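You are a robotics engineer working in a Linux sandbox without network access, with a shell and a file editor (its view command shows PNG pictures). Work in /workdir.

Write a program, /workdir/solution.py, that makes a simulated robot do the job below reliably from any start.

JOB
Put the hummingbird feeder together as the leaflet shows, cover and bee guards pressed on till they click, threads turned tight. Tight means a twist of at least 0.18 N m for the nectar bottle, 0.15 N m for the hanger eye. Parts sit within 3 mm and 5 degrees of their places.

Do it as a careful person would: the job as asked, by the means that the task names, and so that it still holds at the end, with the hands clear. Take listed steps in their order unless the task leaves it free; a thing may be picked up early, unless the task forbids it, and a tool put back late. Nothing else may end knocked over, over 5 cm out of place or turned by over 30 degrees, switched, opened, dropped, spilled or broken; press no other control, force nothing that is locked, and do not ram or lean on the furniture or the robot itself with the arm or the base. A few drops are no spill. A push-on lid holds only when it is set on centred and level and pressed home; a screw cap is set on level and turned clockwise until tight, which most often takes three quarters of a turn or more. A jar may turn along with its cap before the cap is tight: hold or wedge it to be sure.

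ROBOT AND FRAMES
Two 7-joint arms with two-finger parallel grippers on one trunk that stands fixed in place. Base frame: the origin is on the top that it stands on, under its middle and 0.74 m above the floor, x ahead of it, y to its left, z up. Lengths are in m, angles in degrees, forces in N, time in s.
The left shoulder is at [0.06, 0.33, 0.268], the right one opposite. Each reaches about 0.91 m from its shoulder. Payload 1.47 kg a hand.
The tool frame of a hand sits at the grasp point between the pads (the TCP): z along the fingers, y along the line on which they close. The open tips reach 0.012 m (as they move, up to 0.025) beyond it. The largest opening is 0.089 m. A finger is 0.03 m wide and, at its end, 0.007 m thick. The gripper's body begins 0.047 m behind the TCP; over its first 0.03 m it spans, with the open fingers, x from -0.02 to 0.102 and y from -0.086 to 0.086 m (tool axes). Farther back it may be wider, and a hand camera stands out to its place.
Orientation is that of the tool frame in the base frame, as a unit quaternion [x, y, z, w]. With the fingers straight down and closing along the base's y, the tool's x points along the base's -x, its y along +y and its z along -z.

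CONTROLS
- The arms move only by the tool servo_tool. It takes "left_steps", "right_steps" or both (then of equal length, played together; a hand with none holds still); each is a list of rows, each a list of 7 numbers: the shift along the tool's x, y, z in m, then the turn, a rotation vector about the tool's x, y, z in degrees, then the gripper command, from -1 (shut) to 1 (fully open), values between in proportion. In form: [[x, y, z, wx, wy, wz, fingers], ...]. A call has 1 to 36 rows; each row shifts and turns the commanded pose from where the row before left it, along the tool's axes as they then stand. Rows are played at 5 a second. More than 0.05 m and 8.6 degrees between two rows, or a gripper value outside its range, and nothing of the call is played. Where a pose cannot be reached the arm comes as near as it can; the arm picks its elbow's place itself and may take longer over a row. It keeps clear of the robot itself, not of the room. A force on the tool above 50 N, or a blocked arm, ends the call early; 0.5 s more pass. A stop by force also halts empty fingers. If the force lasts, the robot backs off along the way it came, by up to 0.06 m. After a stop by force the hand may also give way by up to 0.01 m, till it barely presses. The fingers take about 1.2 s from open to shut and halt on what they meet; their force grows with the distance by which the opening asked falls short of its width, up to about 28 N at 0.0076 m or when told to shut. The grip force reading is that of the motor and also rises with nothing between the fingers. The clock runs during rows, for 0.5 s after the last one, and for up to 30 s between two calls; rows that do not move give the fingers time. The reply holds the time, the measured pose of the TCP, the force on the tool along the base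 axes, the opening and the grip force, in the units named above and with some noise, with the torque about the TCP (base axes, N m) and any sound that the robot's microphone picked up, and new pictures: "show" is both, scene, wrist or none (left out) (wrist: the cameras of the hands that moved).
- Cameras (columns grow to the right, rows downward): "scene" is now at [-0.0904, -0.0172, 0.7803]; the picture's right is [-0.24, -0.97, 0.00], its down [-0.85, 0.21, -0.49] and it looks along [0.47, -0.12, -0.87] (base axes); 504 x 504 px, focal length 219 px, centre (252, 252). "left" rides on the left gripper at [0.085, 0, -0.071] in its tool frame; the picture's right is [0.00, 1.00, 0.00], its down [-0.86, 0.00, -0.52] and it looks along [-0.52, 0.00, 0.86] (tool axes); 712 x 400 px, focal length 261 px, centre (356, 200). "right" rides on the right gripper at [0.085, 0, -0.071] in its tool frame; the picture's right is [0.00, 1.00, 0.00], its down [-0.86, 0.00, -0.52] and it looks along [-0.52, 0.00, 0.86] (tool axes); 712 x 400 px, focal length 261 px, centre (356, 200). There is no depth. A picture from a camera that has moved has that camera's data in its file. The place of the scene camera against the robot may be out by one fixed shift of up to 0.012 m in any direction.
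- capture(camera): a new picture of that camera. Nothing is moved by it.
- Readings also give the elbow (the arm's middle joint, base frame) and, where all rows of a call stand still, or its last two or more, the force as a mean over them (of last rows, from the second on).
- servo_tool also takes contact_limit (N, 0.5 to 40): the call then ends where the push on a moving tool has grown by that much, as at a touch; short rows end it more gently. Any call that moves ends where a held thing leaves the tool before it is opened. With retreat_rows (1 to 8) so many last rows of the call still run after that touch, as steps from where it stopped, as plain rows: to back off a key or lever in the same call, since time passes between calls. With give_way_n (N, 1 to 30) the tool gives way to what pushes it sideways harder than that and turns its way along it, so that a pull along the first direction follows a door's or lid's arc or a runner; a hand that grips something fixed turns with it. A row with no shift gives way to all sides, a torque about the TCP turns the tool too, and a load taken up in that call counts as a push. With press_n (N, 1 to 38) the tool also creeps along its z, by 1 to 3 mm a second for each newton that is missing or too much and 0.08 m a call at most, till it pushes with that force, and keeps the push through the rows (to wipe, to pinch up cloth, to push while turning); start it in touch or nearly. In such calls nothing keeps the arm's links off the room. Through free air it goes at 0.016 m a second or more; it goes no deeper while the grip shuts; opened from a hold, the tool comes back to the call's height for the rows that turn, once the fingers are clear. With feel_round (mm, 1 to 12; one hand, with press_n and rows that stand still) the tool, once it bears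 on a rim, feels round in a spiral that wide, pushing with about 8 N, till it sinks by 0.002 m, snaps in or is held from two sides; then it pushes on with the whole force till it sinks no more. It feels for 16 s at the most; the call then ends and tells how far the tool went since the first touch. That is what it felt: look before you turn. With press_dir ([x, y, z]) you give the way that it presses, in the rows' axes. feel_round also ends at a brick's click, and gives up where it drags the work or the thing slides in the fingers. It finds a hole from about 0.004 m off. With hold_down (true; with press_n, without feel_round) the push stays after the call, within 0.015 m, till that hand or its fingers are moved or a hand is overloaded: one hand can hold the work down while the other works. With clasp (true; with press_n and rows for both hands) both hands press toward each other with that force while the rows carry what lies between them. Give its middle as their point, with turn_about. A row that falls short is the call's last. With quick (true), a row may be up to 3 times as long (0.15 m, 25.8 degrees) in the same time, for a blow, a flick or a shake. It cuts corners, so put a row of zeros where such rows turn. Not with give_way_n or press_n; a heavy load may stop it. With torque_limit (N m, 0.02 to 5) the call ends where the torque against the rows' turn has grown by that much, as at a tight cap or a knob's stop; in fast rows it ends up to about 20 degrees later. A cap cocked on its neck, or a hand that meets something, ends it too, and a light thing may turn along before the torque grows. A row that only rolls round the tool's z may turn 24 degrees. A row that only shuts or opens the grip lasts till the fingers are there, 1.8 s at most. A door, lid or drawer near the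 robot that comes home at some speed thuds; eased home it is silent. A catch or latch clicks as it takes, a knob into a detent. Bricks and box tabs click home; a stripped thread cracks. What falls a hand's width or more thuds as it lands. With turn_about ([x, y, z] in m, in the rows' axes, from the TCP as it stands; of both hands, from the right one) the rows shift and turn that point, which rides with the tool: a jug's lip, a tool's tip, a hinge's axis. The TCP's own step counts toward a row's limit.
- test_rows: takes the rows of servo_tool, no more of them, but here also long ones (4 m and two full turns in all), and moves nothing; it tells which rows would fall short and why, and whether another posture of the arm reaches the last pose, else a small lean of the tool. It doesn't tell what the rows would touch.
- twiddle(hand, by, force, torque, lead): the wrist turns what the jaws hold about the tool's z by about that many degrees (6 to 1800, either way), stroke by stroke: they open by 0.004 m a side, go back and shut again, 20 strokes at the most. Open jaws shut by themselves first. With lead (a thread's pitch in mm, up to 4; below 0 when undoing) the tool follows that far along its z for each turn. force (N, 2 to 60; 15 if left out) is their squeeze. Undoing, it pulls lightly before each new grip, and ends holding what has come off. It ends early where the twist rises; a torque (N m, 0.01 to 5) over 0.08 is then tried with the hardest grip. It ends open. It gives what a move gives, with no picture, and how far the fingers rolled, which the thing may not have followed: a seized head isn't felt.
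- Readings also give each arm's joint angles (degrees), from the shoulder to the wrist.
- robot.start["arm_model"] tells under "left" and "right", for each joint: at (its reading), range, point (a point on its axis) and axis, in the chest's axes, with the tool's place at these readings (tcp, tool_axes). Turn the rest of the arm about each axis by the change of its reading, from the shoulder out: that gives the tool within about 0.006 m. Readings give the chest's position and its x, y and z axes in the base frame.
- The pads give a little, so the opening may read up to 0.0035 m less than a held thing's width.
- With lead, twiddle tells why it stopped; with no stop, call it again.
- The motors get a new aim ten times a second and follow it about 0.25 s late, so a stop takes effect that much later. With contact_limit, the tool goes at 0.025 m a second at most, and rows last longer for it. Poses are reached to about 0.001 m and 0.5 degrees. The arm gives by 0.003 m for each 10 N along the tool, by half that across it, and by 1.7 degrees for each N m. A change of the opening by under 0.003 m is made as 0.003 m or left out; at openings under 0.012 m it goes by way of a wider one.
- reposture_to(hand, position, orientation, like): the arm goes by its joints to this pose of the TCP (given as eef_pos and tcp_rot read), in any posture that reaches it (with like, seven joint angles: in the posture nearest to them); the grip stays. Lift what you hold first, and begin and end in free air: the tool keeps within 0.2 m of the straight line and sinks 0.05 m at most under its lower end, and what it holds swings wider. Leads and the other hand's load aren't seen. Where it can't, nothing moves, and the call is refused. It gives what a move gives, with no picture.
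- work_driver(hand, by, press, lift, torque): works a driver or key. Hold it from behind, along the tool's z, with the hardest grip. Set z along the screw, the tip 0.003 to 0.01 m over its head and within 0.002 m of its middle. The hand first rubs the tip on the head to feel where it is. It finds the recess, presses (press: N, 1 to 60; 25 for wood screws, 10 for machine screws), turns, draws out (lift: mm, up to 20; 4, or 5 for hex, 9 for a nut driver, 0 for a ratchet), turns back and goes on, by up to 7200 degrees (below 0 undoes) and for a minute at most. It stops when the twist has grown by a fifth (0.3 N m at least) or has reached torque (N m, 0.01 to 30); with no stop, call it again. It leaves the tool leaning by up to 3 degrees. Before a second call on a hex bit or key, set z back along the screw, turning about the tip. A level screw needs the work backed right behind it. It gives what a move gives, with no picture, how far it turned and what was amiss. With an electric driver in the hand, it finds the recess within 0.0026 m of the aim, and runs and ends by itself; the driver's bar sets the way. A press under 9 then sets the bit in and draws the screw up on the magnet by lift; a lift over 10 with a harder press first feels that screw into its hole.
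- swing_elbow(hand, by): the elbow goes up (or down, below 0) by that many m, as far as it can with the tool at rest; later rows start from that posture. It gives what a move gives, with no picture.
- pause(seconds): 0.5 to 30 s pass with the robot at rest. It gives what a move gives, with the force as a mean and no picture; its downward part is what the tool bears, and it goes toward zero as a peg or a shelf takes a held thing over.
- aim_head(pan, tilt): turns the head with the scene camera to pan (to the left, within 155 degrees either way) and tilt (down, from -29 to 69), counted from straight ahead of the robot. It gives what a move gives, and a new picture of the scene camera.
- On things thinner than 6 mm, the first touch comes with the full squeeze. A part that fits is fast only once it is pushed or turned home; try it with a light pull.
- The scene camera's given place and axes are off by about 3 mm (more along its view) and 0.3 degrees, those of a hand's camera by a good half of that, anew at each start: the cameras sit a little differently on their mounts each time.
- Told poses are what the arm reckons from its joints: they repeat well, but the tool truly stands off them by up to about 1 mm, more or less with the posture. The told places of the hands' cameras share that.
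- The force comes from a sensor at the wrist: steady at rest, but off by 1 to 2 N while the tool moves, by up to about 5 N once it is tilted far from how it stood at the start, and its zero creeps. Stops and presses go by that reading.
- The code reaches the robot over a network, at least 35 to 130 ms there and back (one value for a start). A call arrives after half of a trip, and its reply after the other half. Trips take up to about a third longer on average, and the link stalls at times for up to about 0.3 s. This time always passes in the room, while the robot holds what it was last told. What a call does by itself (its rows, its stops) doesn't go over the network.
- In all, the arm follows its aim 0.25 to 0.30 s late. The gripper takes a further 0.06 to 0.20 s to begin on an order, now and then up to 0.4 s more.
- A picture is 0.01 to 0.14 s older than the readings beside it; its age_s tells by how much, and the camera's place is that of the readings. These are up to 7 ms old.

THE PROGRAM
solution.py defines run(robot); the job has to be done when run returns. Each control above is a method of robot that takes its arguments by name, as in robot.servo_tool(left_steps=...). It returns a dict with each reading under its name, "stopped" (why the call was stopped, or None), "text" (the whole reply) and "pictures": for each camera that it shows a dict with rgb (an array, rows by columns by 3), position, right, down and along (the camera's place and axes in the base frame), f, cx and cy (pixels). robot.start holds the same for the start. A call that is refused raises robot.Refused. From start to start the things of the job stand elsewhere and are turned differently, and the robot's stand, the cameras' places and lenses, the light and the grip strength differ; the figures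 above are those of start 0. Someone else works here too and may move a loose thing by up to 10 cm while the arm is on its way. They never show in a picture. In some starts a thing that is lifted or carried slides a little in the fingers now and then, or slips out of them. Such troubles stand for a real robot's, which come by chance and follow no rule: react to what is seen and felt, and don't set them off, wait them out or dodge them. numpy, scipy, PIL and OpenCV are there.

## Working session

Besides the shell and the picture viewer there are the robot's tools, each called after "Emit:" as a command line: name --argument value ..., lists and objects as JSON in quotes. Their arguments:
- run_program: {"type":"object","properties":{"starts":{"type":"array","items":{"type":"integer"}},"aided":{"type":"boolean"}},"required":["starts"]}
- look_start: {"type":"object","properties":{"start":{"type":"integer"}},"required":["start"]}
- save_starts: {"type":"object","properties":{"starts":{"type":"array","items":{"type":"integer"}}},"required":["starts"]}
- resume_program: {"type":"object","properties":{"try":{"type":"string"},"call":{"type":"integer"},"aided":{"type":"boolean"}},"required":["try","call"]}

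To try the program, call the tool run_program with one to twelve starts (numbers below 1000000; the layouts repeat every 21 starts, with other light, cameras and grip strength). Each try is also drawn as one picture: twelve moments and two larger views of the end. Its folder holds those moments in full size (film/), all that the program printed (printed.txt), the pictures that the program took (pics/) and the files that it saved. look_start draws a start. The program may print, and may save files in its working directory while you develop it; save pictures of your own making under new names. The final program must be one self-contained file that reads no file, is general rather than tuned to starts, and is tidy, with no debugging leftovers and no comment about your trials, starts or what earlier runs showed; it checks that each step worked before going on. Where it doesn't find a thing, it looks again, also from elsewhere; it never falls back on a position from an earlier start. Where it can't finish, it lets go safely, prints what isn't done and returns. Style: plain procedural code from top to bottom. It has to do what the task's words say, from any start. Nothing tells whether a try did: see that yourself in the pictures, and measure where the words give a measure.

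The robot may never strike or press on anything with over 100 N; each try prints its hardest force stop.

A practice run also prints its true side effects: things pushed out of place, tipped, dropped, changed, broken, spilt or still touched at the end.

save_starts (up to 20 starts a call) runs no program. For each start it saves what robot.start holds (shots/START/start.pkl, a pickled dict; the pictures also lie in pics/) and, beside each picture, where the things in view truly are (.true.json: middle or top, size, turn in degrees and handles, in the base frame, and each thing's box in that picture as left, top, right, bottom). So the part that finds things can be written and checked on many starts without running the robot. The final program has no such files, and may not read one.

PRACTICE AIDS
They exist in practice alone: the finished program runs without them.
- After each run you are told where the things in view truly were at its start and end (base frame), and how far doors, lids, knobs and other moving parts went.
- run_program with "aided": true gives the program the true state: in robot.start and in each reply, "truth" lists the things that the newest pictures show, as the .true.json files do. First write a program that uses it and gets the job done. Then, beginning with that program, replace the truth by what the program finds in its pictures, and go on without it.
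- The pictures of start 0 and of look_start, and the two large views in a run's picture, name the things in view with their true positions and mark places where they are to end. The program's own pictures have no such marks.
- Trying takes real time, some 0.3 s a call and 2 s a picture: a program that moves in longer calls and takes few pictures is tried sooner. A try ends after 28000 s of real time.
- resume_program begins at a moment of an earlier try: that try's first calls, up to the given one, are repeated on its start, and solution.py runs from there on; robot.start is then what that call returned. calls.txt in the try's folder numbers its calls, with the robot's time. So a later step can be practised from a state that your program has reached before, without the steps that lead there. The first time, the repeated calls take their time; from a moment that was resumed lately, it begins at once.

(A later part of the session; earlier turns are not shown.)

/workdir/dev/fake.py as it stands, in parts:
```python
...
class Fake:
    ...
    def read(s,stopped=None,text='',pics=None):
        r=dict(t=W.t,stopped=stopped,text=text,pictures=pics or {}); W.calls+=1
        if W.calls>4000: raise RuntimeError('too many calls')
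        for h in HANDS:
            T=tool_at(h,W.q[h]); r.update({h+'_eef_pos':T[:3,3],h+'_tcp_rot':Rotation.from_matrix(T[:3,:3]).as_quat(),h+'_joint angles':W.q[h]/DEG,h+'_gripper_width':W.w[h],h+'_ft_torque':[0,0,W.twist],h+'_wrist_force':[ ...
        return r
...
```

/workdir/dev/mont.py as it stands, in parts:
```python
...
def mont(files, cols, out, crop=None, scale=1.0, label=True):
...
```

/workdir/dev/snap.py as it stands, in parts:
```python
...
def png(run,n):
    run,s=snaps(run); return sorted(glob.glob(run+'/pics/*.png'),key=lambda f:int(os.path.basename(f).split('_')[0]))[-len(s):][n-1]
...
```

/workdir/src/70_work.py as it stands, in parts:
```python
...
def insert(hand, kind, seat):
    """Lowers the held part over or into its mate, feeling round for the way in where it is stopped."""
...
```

```bash
cd /workdir; cat src/45_measure.py src/60_move.py; grep -c . tmp/fake_a.txt; grep FAIL tmp/fake_a.txt; ps aux | grep fake | head
```

```text
# ---------------------------------------------------------------- measuring in close pictures

FINGER_EDGES = [((11, 45, 11.47), (-11, 45, 11.47), 12), ((-15.56, 45, 8), (-15.65, 45, -21), 14),
                ((15.77, 47.5, 10.87), (15.77, 51, 10.87), 5), ((15.77, 51.59, -3), (15.77, 51.54, 9), 8)]
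PORT_TOP = 33 * MM


def nudged(T, change, pivot=None):
    """A pose shifted and turned in its own axes, about its origin or about a point given in its frame."""
    R = Rotation.from_rotvec(change[3:6]).as_matrix()
    return T @ pose(change[:3] + (0 if pivot is None else pivot - R @ pivot), R)


def falling_edges(image, pixels, normals, reach):
    """For each pixel, where the image falls most steeply along its normal, and by how much it falls there."""
    along = np.arange(-reach - 1.5, reach + 1.6, 0.25)
    spots = pixels[:, None] + along[:, None] * normals[:, None]
    sideways = (normals[:, ::-1] * [1, -1])[:, None]
    profile = sum(sample(image, spots + k * sideways) for k in (-0.8, 0, 0.8)) / 3
    slope = -ndimage.gaussian_filter1d(profile, 2.5, axis=1, order=1, mode='nearest')
    row, at = np.arange(len(pixels)), slope[:, 6:-6].argmax(axis=1) + 6
    before, peak, after = slope[row, at - 1], slope[row, at], slope[row, at + 1]
    offset = along[at] + np.clip(0.125 * (before - after) / np.minimum(before - 2 * peak + after, -1e-9), -0.25, 0.25)
    fall = (profile[row, at - 6] - profile[row, at + 6]) * (peak >= np.maximum(before, after))
    return pixels + offset[:, None] * normals, fall


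def calibrate(hand, view):
    """Finds how the hand's camera sits on its mount from the edges of the wide open fingers."""
    points, tangents = [], []
    for side in (1, -1):
        for a, b, n in FINGER_EDGES:
            a, b = (np.array([a, b]) * [1, side, 1] * MM)[::side]
            points.append(np.linspace(a, b, n))
            tangents.append(np.tile(b - a, (n, 1)))
    points, tangents = np.vstack(points), np.vstack(tangents)

    def pixels(x, where=points):
        return project(SimpleNamespace(pose=nudged(CAMERA_MOUNT, x), f=view.f, centre=view.centre), where)

    x, spread = np.zeros(7), np.array([0.0017] * 3 + [0.002] * 3 + [0.3])
    for reach in (10, 5, 3):
        run = pixels(x, points + 0.01 * tangents) - pixels(x)
        normals = run[:, ::-1] * [1, -1] / np.linalg.norm(run, axis=1)[:, None]
        found, fall = falling_edges(view.rgb.mean(axis=2), pixels(x), normals, reach)
        clear = fall > 0.1
        fit = least_squares(lambda y: np.r_[(((found - pixels(y)) * normals).sum(axis=1) + y[6]) * clear,
                                            0.15 * y / spread],
                            x, loss='cauchy', f_scale=0.3 if reach < 6 else 1.5, x_scale=spread)
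        x = fit.x
    S.mountings[hand].append(np.r_[(clear & (np.abs(fit.fun[:-7]) < 0.4)).mean(), x])
    best = np.array(sorted(S.mountings[hand], key=lambda found: -found[0])[:7])
    S.mount[hand] = nudged(CAMERA_MOUNT, np.median(best[best[:, 0] > best[0, 0] - 0.1, 1:], axis=0))


def outline_points(view, solids, T):
    """Points on the outline of some solids, in their frame, and the outward normals in the picture."""
    points, normals = [], []
    for k, corners in enumerate(solids):
        pixels = project(view, carried(T, corners))
        hull = cv2.convexHull(pixels.astype(np.float32), returnPoints=False)[:, 0]
        a, b = hull, np.roll(hull, -1)
        run = pixels[b] - pixels[a]
        length = np.linalg.norm(run, axis=1)
        total = np.r_[0, np.cumsum(length)]
        marks = np.arange(0, total[-1], max(1.5, total[-1] / 160))
        side = np.searchsorted(total, marks, 'right') - 1
        share = ((marks - total[side]) / length[side])[:, None]
        here = corners[a[side]] * (1 - share) + corners[b[side]] * share
        covered = grown(silhouette(view, solids[:k] + solids[k + 1:], T), 1)
        free = sample(covered, project(view, carried(T, here))[None], 1)[0] == 0
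        points.append(here[free])
        normals.append(((run / length[:, None])[side, ::-1] * [1, -1])[free])
    return np.vstack(points), np.vstack(normals)


def fit_outline(view, solids, image, T, spread, pivot=None):
    """Fits a pose to the edges of a part's colour; gives it with the share of the outline that was found.

    The spread tells how far the pose may be out along and about each of its own axes."""
    spread, change, share = np.maximum(spread, 1e-7), np.zeros(6), 0
    pixel = np.linalg.norm(carried(T, solids[0].mean(axis=0)) - view.pose[:3, 3]) / view.f
    first = np.clip(max(spread[:3].max(), 0.04 * spread[3:].max()) / pixel, 3, 14)
    for reach in (first, max(first / 2, 3), 2.5, 1.75):
        points, normals = outline_points(view, solids, nudged(T, change, pivot))
        if len(points) < 12:
            return T, 0
        found, fall = falling_edges(image if reach < 3 else np.minimum(image, 0.3),
                                    project(view, carried(nudged(T, change, pivot), points)), normals, reach)
        beyond = sample(image, (found + 2.5 * normals)[None])[0]
        clear = (fall > 0.05) & (beyond < 0.04 + 0.6 * fall)

        def misfit(x):
            gaps = ((found - project(view, carried(nudged(T, x, pivot), points))) * normals).sum(axis=1)
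            return np.r_[(gaps - x[6]) * clear, 0.5 * x[:6] / spread, 3 * x[6]]

        fit = least_squares(misfit, np.r_[change, 0], loss='cauchy', f_scale=reach / 4, x_scale=np.r_[spread, 1])
        change, share = fit.x[:6], (clear & (np.abs(fit.fun[:-7]) < 1)).mean()
    return nudged(T, change, pivot), share


def find_dot(view, image, T, radius, reach):
    """The dark dot on a bright ground nearest the origin of T in its xy plane: its offset there, and its contrast."""
    step = radius / 8
    grid = level_grid(np.zeros(3), reach + 2.2 * radius, step)
    patch = sample(image, project(view, carried(T, grid)))
    smooth = cv2.GaussianBlur(patch, (0, 0), 2.5)
    ground = np.min([np.roll(smooth, shift, (0, 1)) for shift in np.round(circle(13.5, 0, 12)[:, :2]).astype(int)], 0)
    depth = np.where(flat_distance(grid, 0) <= reach, ground - smooth, -9)
    at = np.unravel_index(depth.argmax(), depth.shape)
    if depth[at] <= 0:
        return np.zeros(3), 0
    offset, dark = grid[at], np.clip((ground[at] - patch) / depth[at] - 0.25, 0, 0.4)
    for _ in range(3):
        weights = dark * (flat_distance(grid, offset) < 1.5 * radius) + 1e-9
        offset = (grid * weights[..., None]).sum(axis=(0, 1)) / weights.sum()
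    return offset, depth[at] / max(ground[at], 0.1)


def round_profile(view, image, T, radii, z):
    """An image along circles about a part's axis, by degrees, with the five fifths of the turn laid on each other."""
    pixels = project(view, carried(T, np.array([circle(radius, z, 360) for radius in radii])))
    values = sample(image, pixels).mean(axis=0)
    values -= ndimage.median_filter(values, 73, mode='wrap')
    return np.sort(values.reshape(5, 72), axis=0)[1:4].mean(axis=0)


def turned_to_peak(T, profile, width):
    peak = ndimage.gaussian_filter1d(profile, width, mode='wrap').argmax()
    return T @ upright([0, 0, 0], wrapped(peak * DEG, FIFTH))


def redness(view):
    return 1 - view.rgb[..., 1] / np.maximum(view.rgb[..., 0], 0.05)


def shows(view, kind, T):
    """The share of a part's outline, at this pose, that the picture fills with the part's colour."""
    area = silhouette(view, SOLIDS[kind], T)
    if kind == 'ring':
        area &= ~silhouette(view, RING_HOLE, T)
    least = {'red': 0.1, 'green': 0.04, 'yellow': 0.12, 'white': 0.6}[COLOUR[kind]]
    return (strength(view, COLOUR[kind])[area] > least).sum() / max(area.sum(), 1)


def measure(view, kind, T, reach):
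    """The exact pose of a part that is within reach of the pose T in a close picture, and how well it fits.

    The x axis of a ring runs along a spoke, of a cover through a port, of a flower along a petal, and of an
    eye across its loop."""
    image = strength(view, COLOUR[kind])
    if kind == 'flower':
        offset, contrast = find_dot(view, image, T @ pose(8 * MM * UP), 5.1 * MM, reach)
        T = T @ pose(offset)
        return turned_to_peak(T, round_profile(view, image, T, (0.013, 0.014), 8 * MM), 7), contrast
    spread = [reach, reach, 0, 0, 0, 0] if stands(T) else [reach, 0, reach, 0, 0.2, 0]
    solids = SOLIDS[kind][:1] if kind == 'eye' and stands(T) else SOLIDS[kind]
    T, share = fit_outline(view, solids, image, T, spread, HEIGHT[kind] / 2 * UP)
    if kind == 'guard':
        offset, contrast = find_dot(view, image, T @ pose(14 * MM * UP), 1.3 * MM, 2.5 * MM)
        return T @ pose(offset), share * (contrast > 0.15)
    if kind == 'ring':
        T = turned_to_peak(T, round_profile(view, image, T, (0.072, 0.075, 0.078), 5 * MM), 1.5)
    if kind == 'cover':
        T = turned_to_peak(T, -round_profile(view, redness(view), T, (0.045, 0.046, 0.047), PORT_TOP), 1)
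    if kind == 'eye' and stands(T):
        loop = np.array([[np.cos(a), 0, np.sin(a)] for a in np.linspace(0, np.pi, 19)]) * 0.0123 + 0.0395 * UP
        turns = [T @ upright([0, 0, 0], turn * DEG) for turn in range(-90, 90, 5)]
        brass = np.minimum(image, 0.3)
        T = max(turns, key=lambda P: sample(brass, project(view, carried(P, loop[None]))).sum())
    return T, share


def measure_load(view, load):
    """Where a held part really is in the tool's frame, and how well that fits the picture."""
    image, T = strength(view, COLOUR[load.kind]), view.tool @ load.pose
    if load.kind in ('flower', 'guard'):
        radius = 5.1 * MM if load.kind == 'flower' else 1.3 * MM
        offset, contrast = find_dot(view, image, T @ pose(HEIGHT[load.kind] * UP), radius, 4 * MM)
        return load.pose @ pose(offset), contrast
    solids, pads = [carried(load.pose, s) for s in SOLIDS[load.kind]], (tip_reach(load.width) - 0.005) * UP
    hangs = load.kind in ('ring', 'basin')
    fits = [fit_outline(view, solids, image, nudged(view.tool, np.r_[0, 0, 0, sag * DEG, 0, 0], pads),
                        [0.002, 0.001, 0.002, 0.1 * hangs, 0.08, 0.02 * hangs], pads)
            for sag in ((0, -6, 6, -12, 12, -18, 18) if hangs else (0,))]
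    T, share = max(fits, key=lambda fit: fit[1])
    return np.linalg.inv(view.tool) @ T @ load.pose, share


def port_pose(feeder, port, z):
    return feeder @ upright(PORT_CIRCLE * heading(port * FIFTH) + z * UP, port * FIFTH)


def port_dots(view, T):
    """Where the picture shows the dark dots on the ports or on their guards, by port, if the feeder is about at T."""
    dots = {}
    for port in range(5):
        round_it = project(view, carried(port_pose(T, port, 0.0575), circle(0.004)[None]))
        guarded = np.median(sample(strength(view, 'yellow'), round_it)) > 0.2
        top = port_pose(T, port, 0.0598 if guarded else 0.0555)
        offset, contrast = find_dot(view, view.rgb[..., 0], top, (1.3 if guarded else 1.8) * MM, 3.5 * MM)
        if contrast > 0.15 and sample(view.clear, round_it, 0).mean() > 0.7:
            dots[port] = carried(top, offset)
    return dots


def read_ports(view, T, focus):
    """The feeder's pose from the dots on its ports and guards, or None if they are unclear."""
    flowers = sum(kind == 'flower' for kind, _ in S.mounted)
    profile = -round_profile(view, redness(view), T, (0.045, 0.046, 0.047), 0.0555 if flowers < 2 else 0.05)
    turns = [T @ upright([0, 0, 0], turn * DEG) for turn in range(-36, 36, 6)]
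    for start in [T, turned_to_peak(T, profile, 1 if flowers < 2 else 5)] + turns:
        dots = port_dots(view, start)
        weights = np.array([[2 if port == focus else 1] for port in dots])

        def moved(x):
            return start @ upright([x[0], x[1], 0], x[2])

        def misfit(x):
            gaps = [(port_pose(moved(x), port, 0)[:2, 3] - dot[:2]) / MM for port, dot in dots.items()]
            return np.r_[(np.array(gaps) * weights).ravel(), x[:2] / MM / 8]

        if len(dots) > 1:
            fit = least_squares(misfit, np.zeros(3), loss='soft_l1', f_scale=0.5, x_scale=[MM, MM, DEG])
            gaps = np.linalg.norm(fit.fun[:-2].reshape(-1, 2) / weights, axis=1)
            S.log('dots fit', fit.x / [MM, MM, DEG], gaps)  # dev
            if (gaps < 0.8).sum() >= min(3, len(dots)) and np.linalg.norm(fit.x[:2]) < 2.5 * MM:
                return moved(fit.x)
    return None


def measure_feeder(view, T, kind, port):
    """The feeder's exact pose, taken from the features that matter for mounting this kind of part, or None."""
    mounted = [name for name, _ in S.mounted]
    if 'bottle' in mounted:
        stud = solid((4, 177 if 'moat' in mounted else 173), (4, 188.5), (3.5, 189))
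        image = view.rgb @ np.float32([1, 0, -1] if 'moat' in mounted else [0, 1, -1])
        T, share = fit_outline(view, [stud], image, T, [0.006, 0.006, 0, 0, 0, 0])
        S.log('stud share', share)  # dev
        return T if share > 0.4 else None
    solids = ([solid((65, 22.5), (65, 35.5), (63, 37.5))] if 'cover' in mounted else
              [solid((60.5, 20), (60, 32.5), (58.5, 34))] if 'ring' in mounted else SOLIDS['basin'])
    T, share = fit_outline(view, solids, strength(view, 'red'), T, [0.006, 0.006, 0, 0, 0, 0])
    S.log('feeder outline', T[:2, 3] / MM, share)  # dev
    if share < 0.25:
        return None
    if kind == 'cover' and 'cover' not in mounted:
        return turned_to_peak(T, round_profile(view, strength(view, 'green'), T, (0.072, 0.075, 0.078), 0.013), 1.5)
    return read_ports(view, T, port) if 'cover' in mounted and kind != 'bottle' else T


# ---------------------------------------------------------------- moving and looking

def command(name, **arguments):
    S.reading = getattr(S.robot, name)(**arguments)
    S.clicks += 'snap' in S.reading['text'] or 'click' in S.reading['text']
    return S.reading['stopped']


def check_hold(hand):
    load = load_of(hand)
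    if load is not None and opening(hand) < max(load.width - 0.005, 0.4 * load.width):
        S.held = None
        raise Setback(f'the {load.kind} slipped out of the fingers')


def move(hand, goal=None, width=None, step=0.04, turn=8 * DEG, rest=0, **options):
    """Takes the tool straight to a pose and rests for some rows; gives the reason if it was stopped."""
    if width is not None:
        S.fingers[hand] = float(np.clip(2 * width / WIDE_OPEN - 1, -1, 1))
    way = [S.aim[hand]] + ([] if goal is None else poses_between(S.aim[hand], goal, step, turn))
    steps = [np.linalg.inv(A) @ B for A, B in zip(way, way[1:])] + [np.eye(4)] * rest
    rows = [np.r_[D[:3, 3], Rotation.from_matrix(D[:3, :3]).as_rotvec() / DEG, S.fingers[hand]].round(7).tolist()
            for D in steps]
    stopped = None
    while rows and not stopped:
        stopped, rows = command('servo_tool', **{hand + '_steps': rows[:36]}, **options), rows[36:]
    astray = stopped or 'press_n' in options or np.linalg.norm((tool(hand) - way[-1])[:3, 3]) > 0.004
    S.aim[hand] = tool(hand) if astray else way[-1]
    check_hold(hand)
    return stopped


def go(hand, goal, **options):
    """A move through free air."""
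    stopped = move(hand, goal, **options)
    if stopped or np.linalg.norm((tool(hand) - goal)[:3, 3]) > 0.004:
        raise Setback(f'the {hand} arm did not get through: {stopped}')


def set_fingers(hand, width):
    move(hand, width=width, rest=1)


def press(hand, force, rows):
    return move(hand, rest=rows, press_n=force)


def is_at(hand, T, distance, angle):
    D = np.linalg.inv(tool(hand)) @ T
    return np.linalg.norm(D[:3, 3]) < distance and Rotation.from_matrix(D[:3, :3]).magnitude() < angle


def hop_to(hand, q, halvings=2):
    """Takes an arm to a posture by its joints, in shorter hops if the robot will not do it in one."""
    T = tool_at(hand, q)
    try:
        stopped = command('reposture_to', hand=hand, position=T[:3, 3].tolist(), like=(q / DEG).tolist(),
                          orientation=Rotation.from_matrix(T[:3, :3]).as_quat().tolist())
    except S.robot.Refused as refusal:
        S.log('REFUSED', refusal, joints(hand) / DEG, q / DEG)  # dev
        if not halvings:
            raise Setback(f'the {hand} arm may not go that way: {refusal}')
        for goal in ((joints(hand) + q) / 2, q):
            hop_to(hand, goal, halvings - 1)
        return
    S.aim[hand] = tool(hand) if stopped else T
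    check_hold(hand)
    if stopped or np.abs(elbow_of(hand, joints(hand)) - elbow_of(hand, q)).max() > 0.04:
        raise Setback(f'the {hand} arm did not reach its posture: {stopped}')


def follow(hand, path):
    for a, b in zip(path, path[1:]):
        if np.abs(b - a).max() > 0.5 * DEG:
            for q in hops(hand, a, b):
                hop_to(hand, q)


def elbow_of(hand, q):
    return link_frames(hand, q)[0][0, 3]


def swept_spheres(hand, postures):
    centres, radii, _ = arm_spheres(hand, postures, hand_shape(WIDE_OPEN, load_of(hand)))
    swept = np.column_stack([centres.reshape(-1, 3), np.tile(radii, len(centres))])
    return swept[np.unique(np.round(swept / 0.025), axis=0, return_index=True)[1]]


def make_room(hand, postures):
    """Takes the other arm out of the way of these postures, and if it can of the straight way to them."""
    other, now = OTHER[hand], joints(OTHER[hand])
    needed, wished = swept_spheres(hand, postures), swept_spheres(hand, joint_line(joints(hand), postures[0], 0.1))

    def gaps(q):
        centres, radii, link = arm_spheres(other, q, shape_now(other))
        return np.array([sphere_gaps(centres[:, link > 0], radii[link > 0], swept)[0] for swept in (needed, wished)])

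    if gaps(now).min() > 0.035:
        return
    parks = with_rolls(S.upright[other], [np.clip(now[6], -2.4, 2.4), 0])
    reach = link_frames(other, parks)[0][:, 7] - SHOULDER[other] * [1, 1, 0]
    parks = parks[(reach[:, 2] > 0.25) & (flat_distance(reach, 0) < 0.5)]
    parks = np.vstack([now, parks[clearance(other, parks, shape_now(other), travelling=True) > 0.005]])
    room = np.array([gaps(q) for q in parks])
    merit = (np.interp(room, [-0.03, 0.04, 0.12], [0, 1, 1.4]) @ [2, 1] - 0.25 * np.abs(parks - now)[:, 0]
             - 0.05 * np.abs(parks - now).sum(axis=1))
    for k in [k for k in np.argsort(-merit) if room[k, 0] > 0.012][:4]:
        path = find_path(other, parks[k])
        if path is not None:
            follow(other, path)
            return
    raise Setback(f'the {other} arm cannot make room')


def travel(hand, postures):
    """Brings an arm to the first of some postures, with the other arm clear of them all."""
    make_room(hand, postures)
    path = find_path(hand, postures[0])
    if path is None:
        raise Setback(f'no free way for the {hand} arm')
    follow(hand, path)
    S.last_hand = hand


def rise_clear(hand, spare=0.0):
    """Lifts a hand straight up until it is high enough over the table and the things on it to travel."""
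    for _ in range(6):
        _, _, floor, things = gaps_of(hand, joints(hand), shape_now(hand), travelling=True)[0, :4]
        if min(floor, things) > spare - 0.005 or tool(hand)[2, 3] > 0.36:
            return
        move(hand, shifted(S.aim[hand], 0.04 * UP), step=0.02)


def hand_picture(hand):
    move(hand, rest=1)
    return S.robot.capture(camera=hand)['pictures'][hand]


def scene_picture(pan):
    command('aim_head', pan=float(pan), tilt=60)
    return S.reading['pictures']['scene']


def look(camera, pan=0):
    """Takes a picture with a hand's camera or, at a pan in degrees, with the head's, and notes what it shows."""
    picture = scene_picture(pan) if camera == 'scene' else hand_picture(camera)
    if camera in HANDS and opening(camera) > WIDE_OPEN - 0.4 * MM and len(S.mountings[camera]) < 12:
        calibrate(camera, read_view(camera, picture))
    view = read_view(camera, picture)
    notice(view)
    return view


def go_to_lookout(hand, roll):
    """Takes a hand high up near where it is, with its wrist rolled so; gives whether there was a straight way."""
    places = link_frames(hand, S.upright[hand])[0][:, 7]
    high = (places[:, 2] > 0.4) & (flat_distance(places, SHOULDER[hand]) < 0.4)
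    nearest = np.argsort(np.linalg.norm(places[high] - tool(hand)[:3, 3], axis=1))[:6]
    others = standing_spheres(OTHER[hand], joints(OTHER[hand]))
    for q in with_rolls(S.upright[hand][high][nearest], [roll]):
        ends = np.array([joints(hand), q])
        room = gaps_of(hand, q, shape_now(hand), travelling=True, others=others)
        if room.min() > 0 and way_tester(hand, ends)(*ends)[1]:
            try:
                follow(hand, ends)
            except Setback:
                rise_clear(hand)
            return True
    return False


def survey():
    """Finds the table, the leaflet and the parts in sight, from the head and from both hands held high."""
    taken = [(camera, S.robot.start, picture) for camera, picture in S.robot.start['pictures'].items()]

    def take(camera, pan=0):
        picture = scene_picture(pan) if camera == 'scene' else hand_picture(camera)
        taken.append((camera, S.reading, picture))

    def views(cameras):
        latest, found = S.reading, []
        for camera, reading, picture in taken:
            S.reading = reading
            found += [read_view(camera, picture)] if camera in cameras else []
        S.reading = latest
        return found

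    for pan in (110, -110, 0):
        take('scene', pan)
    S.table = find_table(views(['scene']))
    for hand in HANDS:
        move(hand, raised(S.aim[hand], min(0.41, S.aim[hand][2, 3] + 0.17)), WIDE_OPEN)
        take(hand)
    take('scene')
    S.leaflet = find_leaflet(views(CAMERAS))
    for hand in HANDS:
        for roll in np.copysign(DEG, joints(hand)[6]) * np.array([130, 20, -90]):
            if go_to_lookout(hand, roll):
                take(hand)
    take('scene')
    S.leaflet = None
    S.table = find_table(views(CAMERAS))
    S.leaflet = find_leaflet(views(CAMERAS))
    S.cells = level_grid(np.zeros(3), 1.2, 0.025).reshape(-1, 3)
    S.cells = S.cells[inside_table(S.cells) > 0.01]
    S.seen = np.zeros(len(S.cells), bool)
    for view in views(HANDS):
        calibrate(view.camera, view)
    for view in views(CAMERAS):
        notice(view)


def known(kind):
    return [thing for thing in S.things if thing.kind == kind]


def lookouts():
    """Free postures above the table, each with its hand and with the cells of the table that its camera would show."""
    found = []
    for hand in HANDS:
        postures = with_rolls(S.upright[hand], np.array([-140, -50, 50, 140]) * DEG)
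        postures = postures[link_frames(hand, postures)[0][:, 7, 2] > 0.25]
        for q in postures[clearance(hand, postures, hand_shape(WIDE_OPEN), travelling=True) > 0.01]:
            camera = SimpleNamespace(pose=tool_at(hand, q) @ CAMERA_MOUNT, f=261, centre=np.array([356, 200]))
            found.append((hand, q, in_plain_sight(camera, S.cells)))
    return [lookout for lookout in found if load_of(lookout[0]) is None]


def search(kind):
    """Looks over the table from more and more places until a part of this kind turns up."""
    wanted = np.where(S.seen, 1., 4.) * S.random.uniform(0.2, 1, len(S.seen))
    for pan in (0, 110, -110):
        wanted[look('scene', pan).cells] *= 0.3
        if known(kind):
            return
    places = lookouts()
    for _ in range(14):
        hand, q, cells = max(places, key=lambda p: p[2] @ wanted / (3 + np.abs(p[1] - joints(p[0])).max()))
        wanted[cells] *= 0.4
        try:
            set_fingers(hand, WIDE_OPEN)
            travel(hand, q[None])
        except Setback:
            continue
        for camera in (hand, 'scene'):
            wanted[look(camera).cells] *= 0.3
        if known(kind):
            return
    raise Setback(f'the {kind} is nowhere to be seen')


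def find(kind):
    """The likeliest thing of a kind on the table."""
    if not known(kind):
        search(kind)
    return max(known(kind), key=lambda thing: thing.trust / (1 + 9 * thing.misses))


81
21 FAIL n=12 t=497 cpu=119 high=0.16 shifts=29 search=0  {'the bottle is out of reach': 12}
37 FAIL n=0 t=779 cpu=68 high=0.30 shifts=1 search=11  {'the basin slipped out of the fingers': 1, 'the basin is nowhere to be seen': 11}
59 FAIL n=0 t=52 cpu=28 high=0.00 shifts=12 search=0  {'the basin is out of reach': 12}
73 FAIL n=0 t=892 cpu=60 high=0.00 shifts=0 search=12  {'the basin is nowhere to be seen': 12}
95 FAIL n=0 t=114 cpu=97 high=0.33 shifts=17 search=0  {'the ring is out of reach': 12}
agent     5928  0.0  0.0   4320  2648 ?        S    02:03   0:00 grep fake
```

```bash
cd /workdir; cat dev/lg.sh; cat dev/snap.py; cat dev/harness.py; ls runs | tail -15
```

```text
#!/bin/bash
# lg.sh run from to
f=$(ls -d /workdir/runs/$1* | head -1)/log.txt
awk -v a=${2:-0} -v b=${3:-99999} '$1>=a && $1<=b' $f | grep -v -E "${4:-hover err|believed feeder|dots fit|feeder outline|> recover|TEXT heard: snap}" | cut -c1-${5:-170} | sed 's/  */ /g'
exec(open('/workdir/dev/load.py').read())
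import copy, os
_C={}
def snaps(run):
    run=sorted(glob.glob('/workdir/runs/%s*'%run))[0] if not os.path.isdir(run) else run
    if run not in _C: a=pickle.load(open(run+'/snap.pkl','rb')); _C[run]=[x for x in a if x['n']>0]; _C[run,'sb']=[x for x in a if x['n']<0]
    return run,_C[run]
def png(run,n):
    run,s=snaps(run); return sorted(glob.glob(run+'/pics/*.png'),key=lambda f:int(os.path.basename(f).split('_')[0]))[-len(s):][n-1]
def restore(run,n,log=False):
    r,s=snaps(run); x=s[n-1]; up=getattr(S,'upright',None); blank()
    vars(S).update(copy.deepcopy(x['state'])); S.reading=x['reading']
    S.cells=level_grid(np.zeros(3),1.2,0.025).reshape(-1,3); S.cells=S.cells[inside_table(S.cells)>0.01]
    if len(S.seen)!=len(S.cells): S.seen=np.zeros(len(S.cells),bool)
    S.log=(lambda *a: print(*a)) if log else (lambda *a:None); S.check=lambda *a:None
    S.upright=up or {h:upright_postures(h) for h in HANDS}
    pic=dict(x['pic']); pic['rgb']=cv2.imread(png(run,n))[...,::-1].copy()
    v=read_view(x['cam'],pic); v.raw=pic['rgb']; v.truth=x['truth']
    return v
def at_setback(run,k):
    r,s=snaps(run); x=_C[r,'sb'][k]; blank(); vars(S).update(copy.deepcopy(x['state'])); S.reading=x['reading']; S.check=lambda *a:None; S.upright={h:upright_postures(h) for h in HANDS}


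# ================================================================ development harness
import pickle, copy, time, traceback, os
_SHORT={'feeder basin':'basin','perch ring':'ring','feeder flower':'flower','ant moat':'moat','feeder cover':'cover','bee guard':'guard','nectar bottle':'bottle','hanger eye':'eye','leaflet':'leaflet'}
_LOG=open('log.txt','w'); _SNAP=[]; _TR={'list':[]}; _N={'pic':0,'call':0}
def _fmt(x):
    if isinstance(x,np.ndarray): return np.array2string(x,precision=1 if np.abs(x).max(initial=0)>9 else 2,suppress_small=True,max_line_width=200,separator=',').replace(' ','')
    if isinstance(x,(float,np.floating)): return '%.3g'%x if abs(x)<10 else '%.1f'%x
    if isinstance(x,(list,tuple)): return '('+' '.join(map(_fmt,x))+')'
    return str(x)
def _log(*a):
    print('%6.1f c%d p%d'%(S.reading['t'],_N['call'],_N['pic']),*map(_fmt,a),file=_LOG,flush=True)
def _near(kind,p):
    c=[t for t in _TR['list'] if _SHORT.get(t['name'])==kind]
    return min(c,key=lambda t:np.linalg.norm(np.array(t['centre'])-p)) if c else None
def _check(what,x):
    if what in('gripped',): _log(what,x.kind,'w',opening(S.last_hand)/MM,'tcp',tool(S.last_hand)[:3,3]/MM,'F',S.reading[S.last_hand+'_grasp_force'])
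    if what=='load':
        p=middle_of(x.kind,tool(x.hand)@x.pose); t=_near(x.kind,p)
        if t: _log('   true-believed load (tool axes)',(np.array(t['centre'])-p)@tool(x.hand)[:3,:3]/MM,'tilt',t.get('tilt'))
    if what=='feeder':
        t=_near('basin',x[:3,3]); c=_near('cover',x[:3,3])
        if t: _log('   true-believed feeder',(np.array(t['centre'])-x[:3,3])[:2]/MM, 'cover' ,c and (np.array(c['centre'])-x[:3,3])[:2]/MM, c and wrapped((c['yaw']+90)*DEG-yaw_of(x[:3,0]),FIFTH)/DEG)
    if what=='hover':
        h=S.held.hand; _log('hover err',((tool(h)@S.held.pose)-x)[:2,3]/MM)
S.log=_log; S.check=_check
_CALLS=[]; _KNOWN=[]
def _news():
    b=_near('basin',np.zeros(3))
    for t in _TR['list']:
        k=_SHORT.get(t['name']); p=np.array(t['centre'])
        if k is None or any(k==a and np.linalg.norm(p-q)<0.006 for a,q in _KNOWN): continue
        if S.held is not None and k==S.held.kind and np.linalg.norm(p-tool(S.held.hand)[:3,3])<0.12: continue
        _KNOWN.append((k,p)); on=b is not None and k!='basin' and flat_distance(p,b['centre'])<0.05 and (t.get('tilt') or 0)<3
        if getattr(S,'begun',0) and not on: _log('NEW',k,p/MM,'tilt',t.get('tilt'))
class _Robot:
    def __init__(self,r): self.r=r; self.start=r.start; self.Refused=r.Refused
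    def __getattr__(self,n):
        f=getattr(self.r,n)
        def call(**k):
            _N['call']+=1; out=f(**k)
            if out.get('truth') is not None and out.get('pictures'): _TR['list']=out['truth']; _news()
            if 'left_joint angles' in out: _CALLS.append((n,k,{a:b for a,b in out.items() if a not in('pictures','truth')}))
            if out.get('stopped') and 'as was asked' not in out['stopped'] and 'amount asked' not in out['stopped']: _log('STOP',n,out['stopped'])
            if S.held is not None and 'left_gripper_width' in out:
                w=out[S.held.hand+'_gripper_width']
                if abs(w-_N.get('w',w))>0.0008 and _N.get('id')==id(S.held): _log('WIDTH',n,_N['w']/MM,w/MM)
                _N['w']=w; _N['id']=id(S.held)
            for l in out.get('text','').split('\n'):
                if 'heard' in l or 'short' in l: _log('TEXT',l[:200])
            for cam,p in (out.get('pictures') or {}).items():
                _N['pic']+=1; p['_n']=_N['pic']
                rd={a:b for a,b in (out if 't' in out and 'left_eef_pos' in out else S.reading).items() if a not in('pictures','text','truth')}
                st={a:copy.deepcopy(b) for a,b in vars(S).items() if a not in('robot','log','check','reading','upright','cells','random')}
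                _SNAP.append(dict(n=_N['pic'],call=_N['call'],cam=cam,pic={a:b for a,b in p.items() if a!='rgb'},reading=rd,state=st,truth=out.get('truth')))
            return out
        return call
def _wrap(name,show):
    f=globals()[name]
    def g(*a,**k):
        _log('>',name,*show(*a,**k)); S.begun=getattr(S,'begun',0) or name=='mount'
        try: return f(*a,**k)
        except Setback as e:
            if not getattr(e,'told',0): _log('SETBACK',e); e.told=1; _SNAP.append(dict(n=-1,state={a:copy.deepcopy(b) for a,b in vars(S).items() if a not in('robot','log','check','upright','reading')},reading={a:b for a,b in S.reading.items() if a!='pictures'}))
            raise
    globals()[name]=g
_wrap('pick_up',lambda t,p:(t.kind,t.pose[:2,3],p.hand,'lean',p.lean,'cost',p.cost,p.postures[0]/DEG))
_wrap('set_down',lambda t,e:(list(t),e)); _wrap('put_on',lambda:(S.held.kind,S.held.hand)); _wrap('search',lambda k:(k,)); _wrap('mount',lambda k:(k,'=========',[(t.kind[:2],*np.round(t.pose[:2,3]*100).astype(int).tolist()) for t in S.things] if not S.mounted else '')); _wrap('recover',lambda:()); _wrap('clear_round',lambda t:(t.kind,)); _wrap('look_closer',lambda t:(t.kind,t.pose[:2,3])); _wrap('shift',lambda t,h:(t.kind,))
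_wrap('follow',lambda h,p:(h,len(p)-1,p[-1]/DEG))
_run=run
def run(robot):
    t0=time.process_time()
    try: _run(_Robot(robot))
    except Exception:
        print(traceback.format_exc()[-1500:]); print(traceback.format_exc(),file=_LOG)
    _log('END cpu',time.process_time()-t0); print('t',S.reading['t'],'calls',_N['call'],'pics',_N['pic'],'cpu %.0f'%(time.process_time()-t0))
    pickle.dump(_SNAP,open('snap.pkl','wb')); pickle.dump(_CALLS,open('calls.pkl','wb'))
019_start95
020_start92
021_start92
022_start100
022_start101
022_start102
022_start103
022_start104
022_start105
022_start106
022_start107
022_start96
022_start97
022_start98
022_start99
```

```bash
cd /workdir; dev/lg.sh 022_start97 0 9999 | grep -n -E "SETBACK|mount |examine flower|NEW" | head -60
```

```text
7: 37.2 c29 p13 > mount ring ========= ((ba 39 -8) (ri 52 -23) (mo 57 -42) (fl 71 -33) (fl 74 -23) (gu 32 17) (gu 44 14) (fl 38 12) (fl 48 -2) (fl 53 4) (gu 22 25) (gu 0 1
20: 83.5 c54 p17 > mount cover ========= 
33: 126.3 c81 p20 > mount flower ========= 
36: 130.4 c85 p21 examine flower (([529.1,38.8] 0.674 0.919) ([529.1,38.8] 0.672 0.919))
44: 158.1 c104 p23 > mount flower ========= 
49: 173.8 c112 p24 examine flower (([701.8,-334.6] 0.78 0.894) ([701.8,-334.6] 0.782 0.894))
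57: 202.4 c131 p26 > mount flower ========= 
60: 208.1 c135 p27 examine flower (([375.,118.9] 0.652 0.934) ([375.,118.9] 0.652 0.934))
68: 235.5 c154 p29 > mount flower ========= 
71: 240.5 c158 p30 examine flower (([731.2,-233.8] 0.702 0.92) ([731.2,-233.8] 0.705 0.92))
81: 268.3 c178 p32 > mount flower ========= 
87: 286.7 c187 p33 examine flower (([-115.6,16.1] 0 1))
88: 286.7 c187 p33 SETBACK the flower is not where it was
89: 288.5 c190 p34 > mount flower ========= 
93: 298.1 c196 p35 examine flower (([24.8,-118.3] 0 1))
94: 298.1 c196 p35 SETBACK the flower is not where it was
95: 299.9 c199 p36 > mount flower ========= 
100: 306.8 c203 p37 examine flower (([479.2,-18.4] 0.698 0.901) ([479.2,-18.4] 0.703 0.901))
108: 313.6 c207 p38 SETBACK the guard needs another grip
109: 315.4 c210 p39 > mount flower ========= 
125: 351.5 c231 p42 examine flower (([447.8,161.5] 0 1) ([456.2,161.] 0 0.999))
126: 351.5 c231 p42 SETBACK the flower is not where it was
127: 353.2 c234 p43 > mount flower ========= 
131: 363.1 c241 p44 examine flower (([456.1,160.8] 0 1))
132: 363.1 c241 p44 SETBACK the flower is not where it was
133: 365.0 c244 p45 > mount flower ========= 
145: 392.0 c260 p46 NEW guard [525.,-225.,7.] tilt 0
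151: 401.2 c265 p47 SETBACK the flower is out of reach
152: 404.7 c268 p47 NEW bottle [200.,-125.,76.] tilt 0
153: 404.7 c268 p48 > mount flower ========= 
157: 404.7 c268 p48 SETBACK the flower is out of reach
158: 407.9 c271 p49 > mount flower ========= 
162: 407.9 c271 p49 SETBACK the flower is out of reach
163: 411.2 c274 p50 > mount flower ========= 
167: 411.2 c274 p50 SETBACK the flower is out of reach
168: 414.5 c277 p51 > mount flower ========= 
172: 414.5 c277 p51 SETBACK the flower is out of reach
173: 417.7 c280 p52 > mount flower ========= 
177: 417.7 c280 p52 SETBACK the flower is out of reach
178: 421.0 c283 p53 > mount flower ========= 
182: 421.0 c283 p53 SETBACK the flower is out of reach
```

```bash
cd /workdir; dev/lg.sh 022_start104 0 9999 | grep -n -E "SETBACK|mount |examine flower|NEW" | head -40; cat dev/mont.py
```

```text
7: 37.8 c29 p13 > mount ring ========= ((ri 46 -31) (mo 56 -49) (fl 60 -40) (fl 67 -27) (fl 74 -35) (ba 32 -16) (gu 33 1) (gu 43 -8) (gu 47 -11) (fl 47 -5) (ey 12 9) (gu -
20: 83.9 c54 p17 > mount cover ========= 
23: 91.8 c57 p17 SETBACK the right arm did not reach its posture: None
24: 94.5 c60 p18 > mount cover ========= 
37: 133.1 c85 p21 > mount flower ========= 
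41: 142.3 c90 p21 SETBACK the right arm did not reach its posture: None
42: 144.7 c93 p22 > mount flower ========= 
45: 151.6 c98 p23 examine flower (([596.8,-396.1] 0.767 0.897) ([596.8,-396.1] 0.77 0.898))
53: 180.6 c117 p25 > mount flower ========= 
56: 185.6 c121 p26 examine flower (([669.2,-276.] 0.718 0.915) ([669.2,-276.] 0.719 0.914))
66: 214.1 c141 p28 > mount flower ========= 
69: 219.8 c145 p29 examine flower (([469.6,-49.1] 0.746 0.917) ([469.5,-49.1] 0.745 0.917))
78: 251.3 c165 p31 > mount flower ========= 
82: 258.5 c170 p32 examine flower (([734.,-353.4] 0.778 0.886) ([734.1,-353.4] 0.777 0.883))
91: 290.4 c190 p34 > mount flower ========= 
98: 313.5 c203 p40 examine flower (([593.,-911.1] 0 1))
99: 313.5 c203 p40 SETBACK the flower is not where it was
100: 315.4 c206 p41 > mount flower ========= 
105: 326.3 c213 p45 examine flower (([428.6,-1112.8] 0.0517 0.989))
106: 326.3 c213 p45 SETBACK the flower is not where it was
107: 328.2 c216 p46 > mount flower ========= 
123: 407.5 c290 p77 SETBACK the flower is nowhere to be seen
124: 409.4 c293 p78 > mount flower ========= 
140: 483.2 c364 p109 SETBACK the flower is nowhere to be seen
141: 485.1 c367 p110 > mount flower ========= 
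157: 557.1 c439 p141 SETBACK the flower is nowhere to be seen
158: 559.1 c442 p142 > mount flower ========= 
174: 631.5 c515 p173 SETBACK the flower is nowhere to be seen
175: 633.3 c518 p174 > mount flower ========= 
191: 702.8 c588 p205 SETBACK the flower is nowhere to be seen
192: 704.6 c591 p206 > mount flower ========= 
208: 775.3 c661 p237 SETBACK the flower is nowhere to be seen
209: 777.1 c664 p238 > mount flower ========= 
225: 851.4 c736 p269 SETBACK the flower is nowhere to be seen
226: 853.3 c739 p270 > mount flower ========= 
242: 927.5 c812 p301 SETBACK the flower is nowhere to be seen
243: 929.4 c815 p302 > mount flower ========= 
259:1000.1 c887 p333 SETBACK the flower is nowhere to be seen
260:1002.0 c890 p334 > mount flower ========= 
276:1070.9 c960 p365 SETBACK the flower is nowhere to be seen
import sys, cv2, numpy as np, os
def mont(files, cols, out, crop=None, scale=1.0, label=True):
    ims=[]
    for f in files:
        im=cv2.imread(f) if isinstance(f,str) else f
        if crop: im=im[crop[1]:crop[3],crop[0]:crop[2]]
        im=cv2.resize(im,None,fx=scale,fy=scale,interpolation=cv2.INTER_CUBIC if scale>1 else cv2.INTER_AREA)
        if label and isinstance(f,str): cv2.putText(im,os.path.basename(f)[:-4],(3,14),0,0.45,(0,255,255),1)
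        ims.append(im)
    h=max(i.shape[0] for i in ims); w=max(i.shape[1] for i in ims); rows=-(-len(ims)//cols)
    M=np.zeros((h*rows,w*cols,3),np.uint8)
    for k,im in enumerate(ims): M[(k//cols)*h:(k//cols)*h+im.shape[0],(k%cols)*w:(k%cols)*w+im.shape[1]]=im
    cv2.imwrite(out,M)
```

```bash
cd /workdir; dev/lg.sh 022_start97 285 345; cat > tmp/a.py <<'E'
exec(open('/workdir/dev/snap.py').read())
import sys; sys.path.insert(0,'/workdir/dev')
from mont import mont
mont([png('022_start97',33),png('022_start97',35),png('022_start97',37),png('022_start97',42),png('022_start104',2),png('022_start104',26)],2,'/workdir/tmp/m.png')
E
python tmp/a.py
```

```text
 286.7 c187 p33 examine flower (([-115.6,16.1] 0 1))
 286.7 c187 p33 SETBACK the flower is not where it was
 288.5 c190 p34 > mount flower ========= 
 288.5 c190 p34 > pick_up flower [0.02,-0.12] left lean 0 cost 0.685 [35.,9.4,57.7,135.8,-12.4,39.9,-24.]
 290.4 c191 p34 > follow right 1 [168.,-30.5,0.,104.3,0.,106.1,137.5]
 292.8 c192 p34 > follow left 2 [35.,9.4,57.7,135.8,-12.4,39.9,-24.]
 298.1 c196 p35 examine flower (([24.8,-118.3] 0 1))
 298.1 c196 p35 SETBACK the flower is not where it was
 299.9 c199 p36 > mount flower ========= 
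 299.9 c199 p36 > shift flower
 299.9 c199 p36 > shift flower
 299.9 c199 p36 > look_closer flower [0.48,-0.02]
 304.0 c200 p36 > follow left 1 [40.6,18.5,-1.3,106.4,0.5,55.1,-81.]
 306.8 c203 p37 examine flower (([479.2,-18.4] 0.698 0.901) ([479.2,-18.4] 0.703 0.901))
 306.8 c203 p37 > shift flower
 306.8 c203 p37 > look_closer flower [0.48,-0.02]
 306.8 c203 p37 > clear_round flower
 306.8 c203 p37 > shift guard
 306.8 c203 p37 > pick_up guard [0.44,0.14] left lean 0 cost 0.0779 [24.,7.7,-0.,131.9,0.,40.4,-138.]
 310.8 c204 p37 > follow left 1 [24.,7.7,-0.,131.9,0.,40.4,-138.]
 313.6 c207 p38 examine guard (([444.,138.9] 0.869 0.955) ([444.,138.9] 0.869 0.955))
 313.6 c207 p38 SETBACK the guard needs another grip
 315.4 c210 p39 > mount flower ========= 
 315.4 c210 p39 > shift flower
 315.4 c210 p39 > look_closer flower [0.48,-0.02]
 315.4 c210 p39 > clear_round flower
 315.4 c210 p39 > shift guard
 315.4 c210 p39 > pick_up guard [0.44,0.14] left lean 15 cost 1.62 [-1.7,-0.4,17.5,142.9,25.3,36.,-94.5]
 319.9 c211 p39 > follow left 1 [-1.7,-0.4,17.5,142.9,25.3,36.,-94.5]
 322.4 c214 p40 examine guard (([444.3,138.8] 1 1) ([444.3,138.8] 1 1))
 327.9 c217 p40 gripped guard w 16.0 tcp [444.6,135.7,31.4] F 27.8
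 330.1 c219 p40 > set_down (left right) True
 330.1 c219 p40 > follow left 1 [57.,49.9,-8.,66.,-3.,52.1,36.]
 334.2 c222 p41 load guard [0.17,0.12,0.04] [0.,0.,0.] 0.287
 334.2 c222 p41 true-believed load (tool axes) [0.03,-0.13,0.01] tilt 1
 343.8 c227 p41 > shift flower
 343.8 c227 p41 > pick_up flower [0.45,0.16] left lean 0 cost 0.188 [13.9,4.8,6.4,136.2,-0.9,39.,-105.]
```

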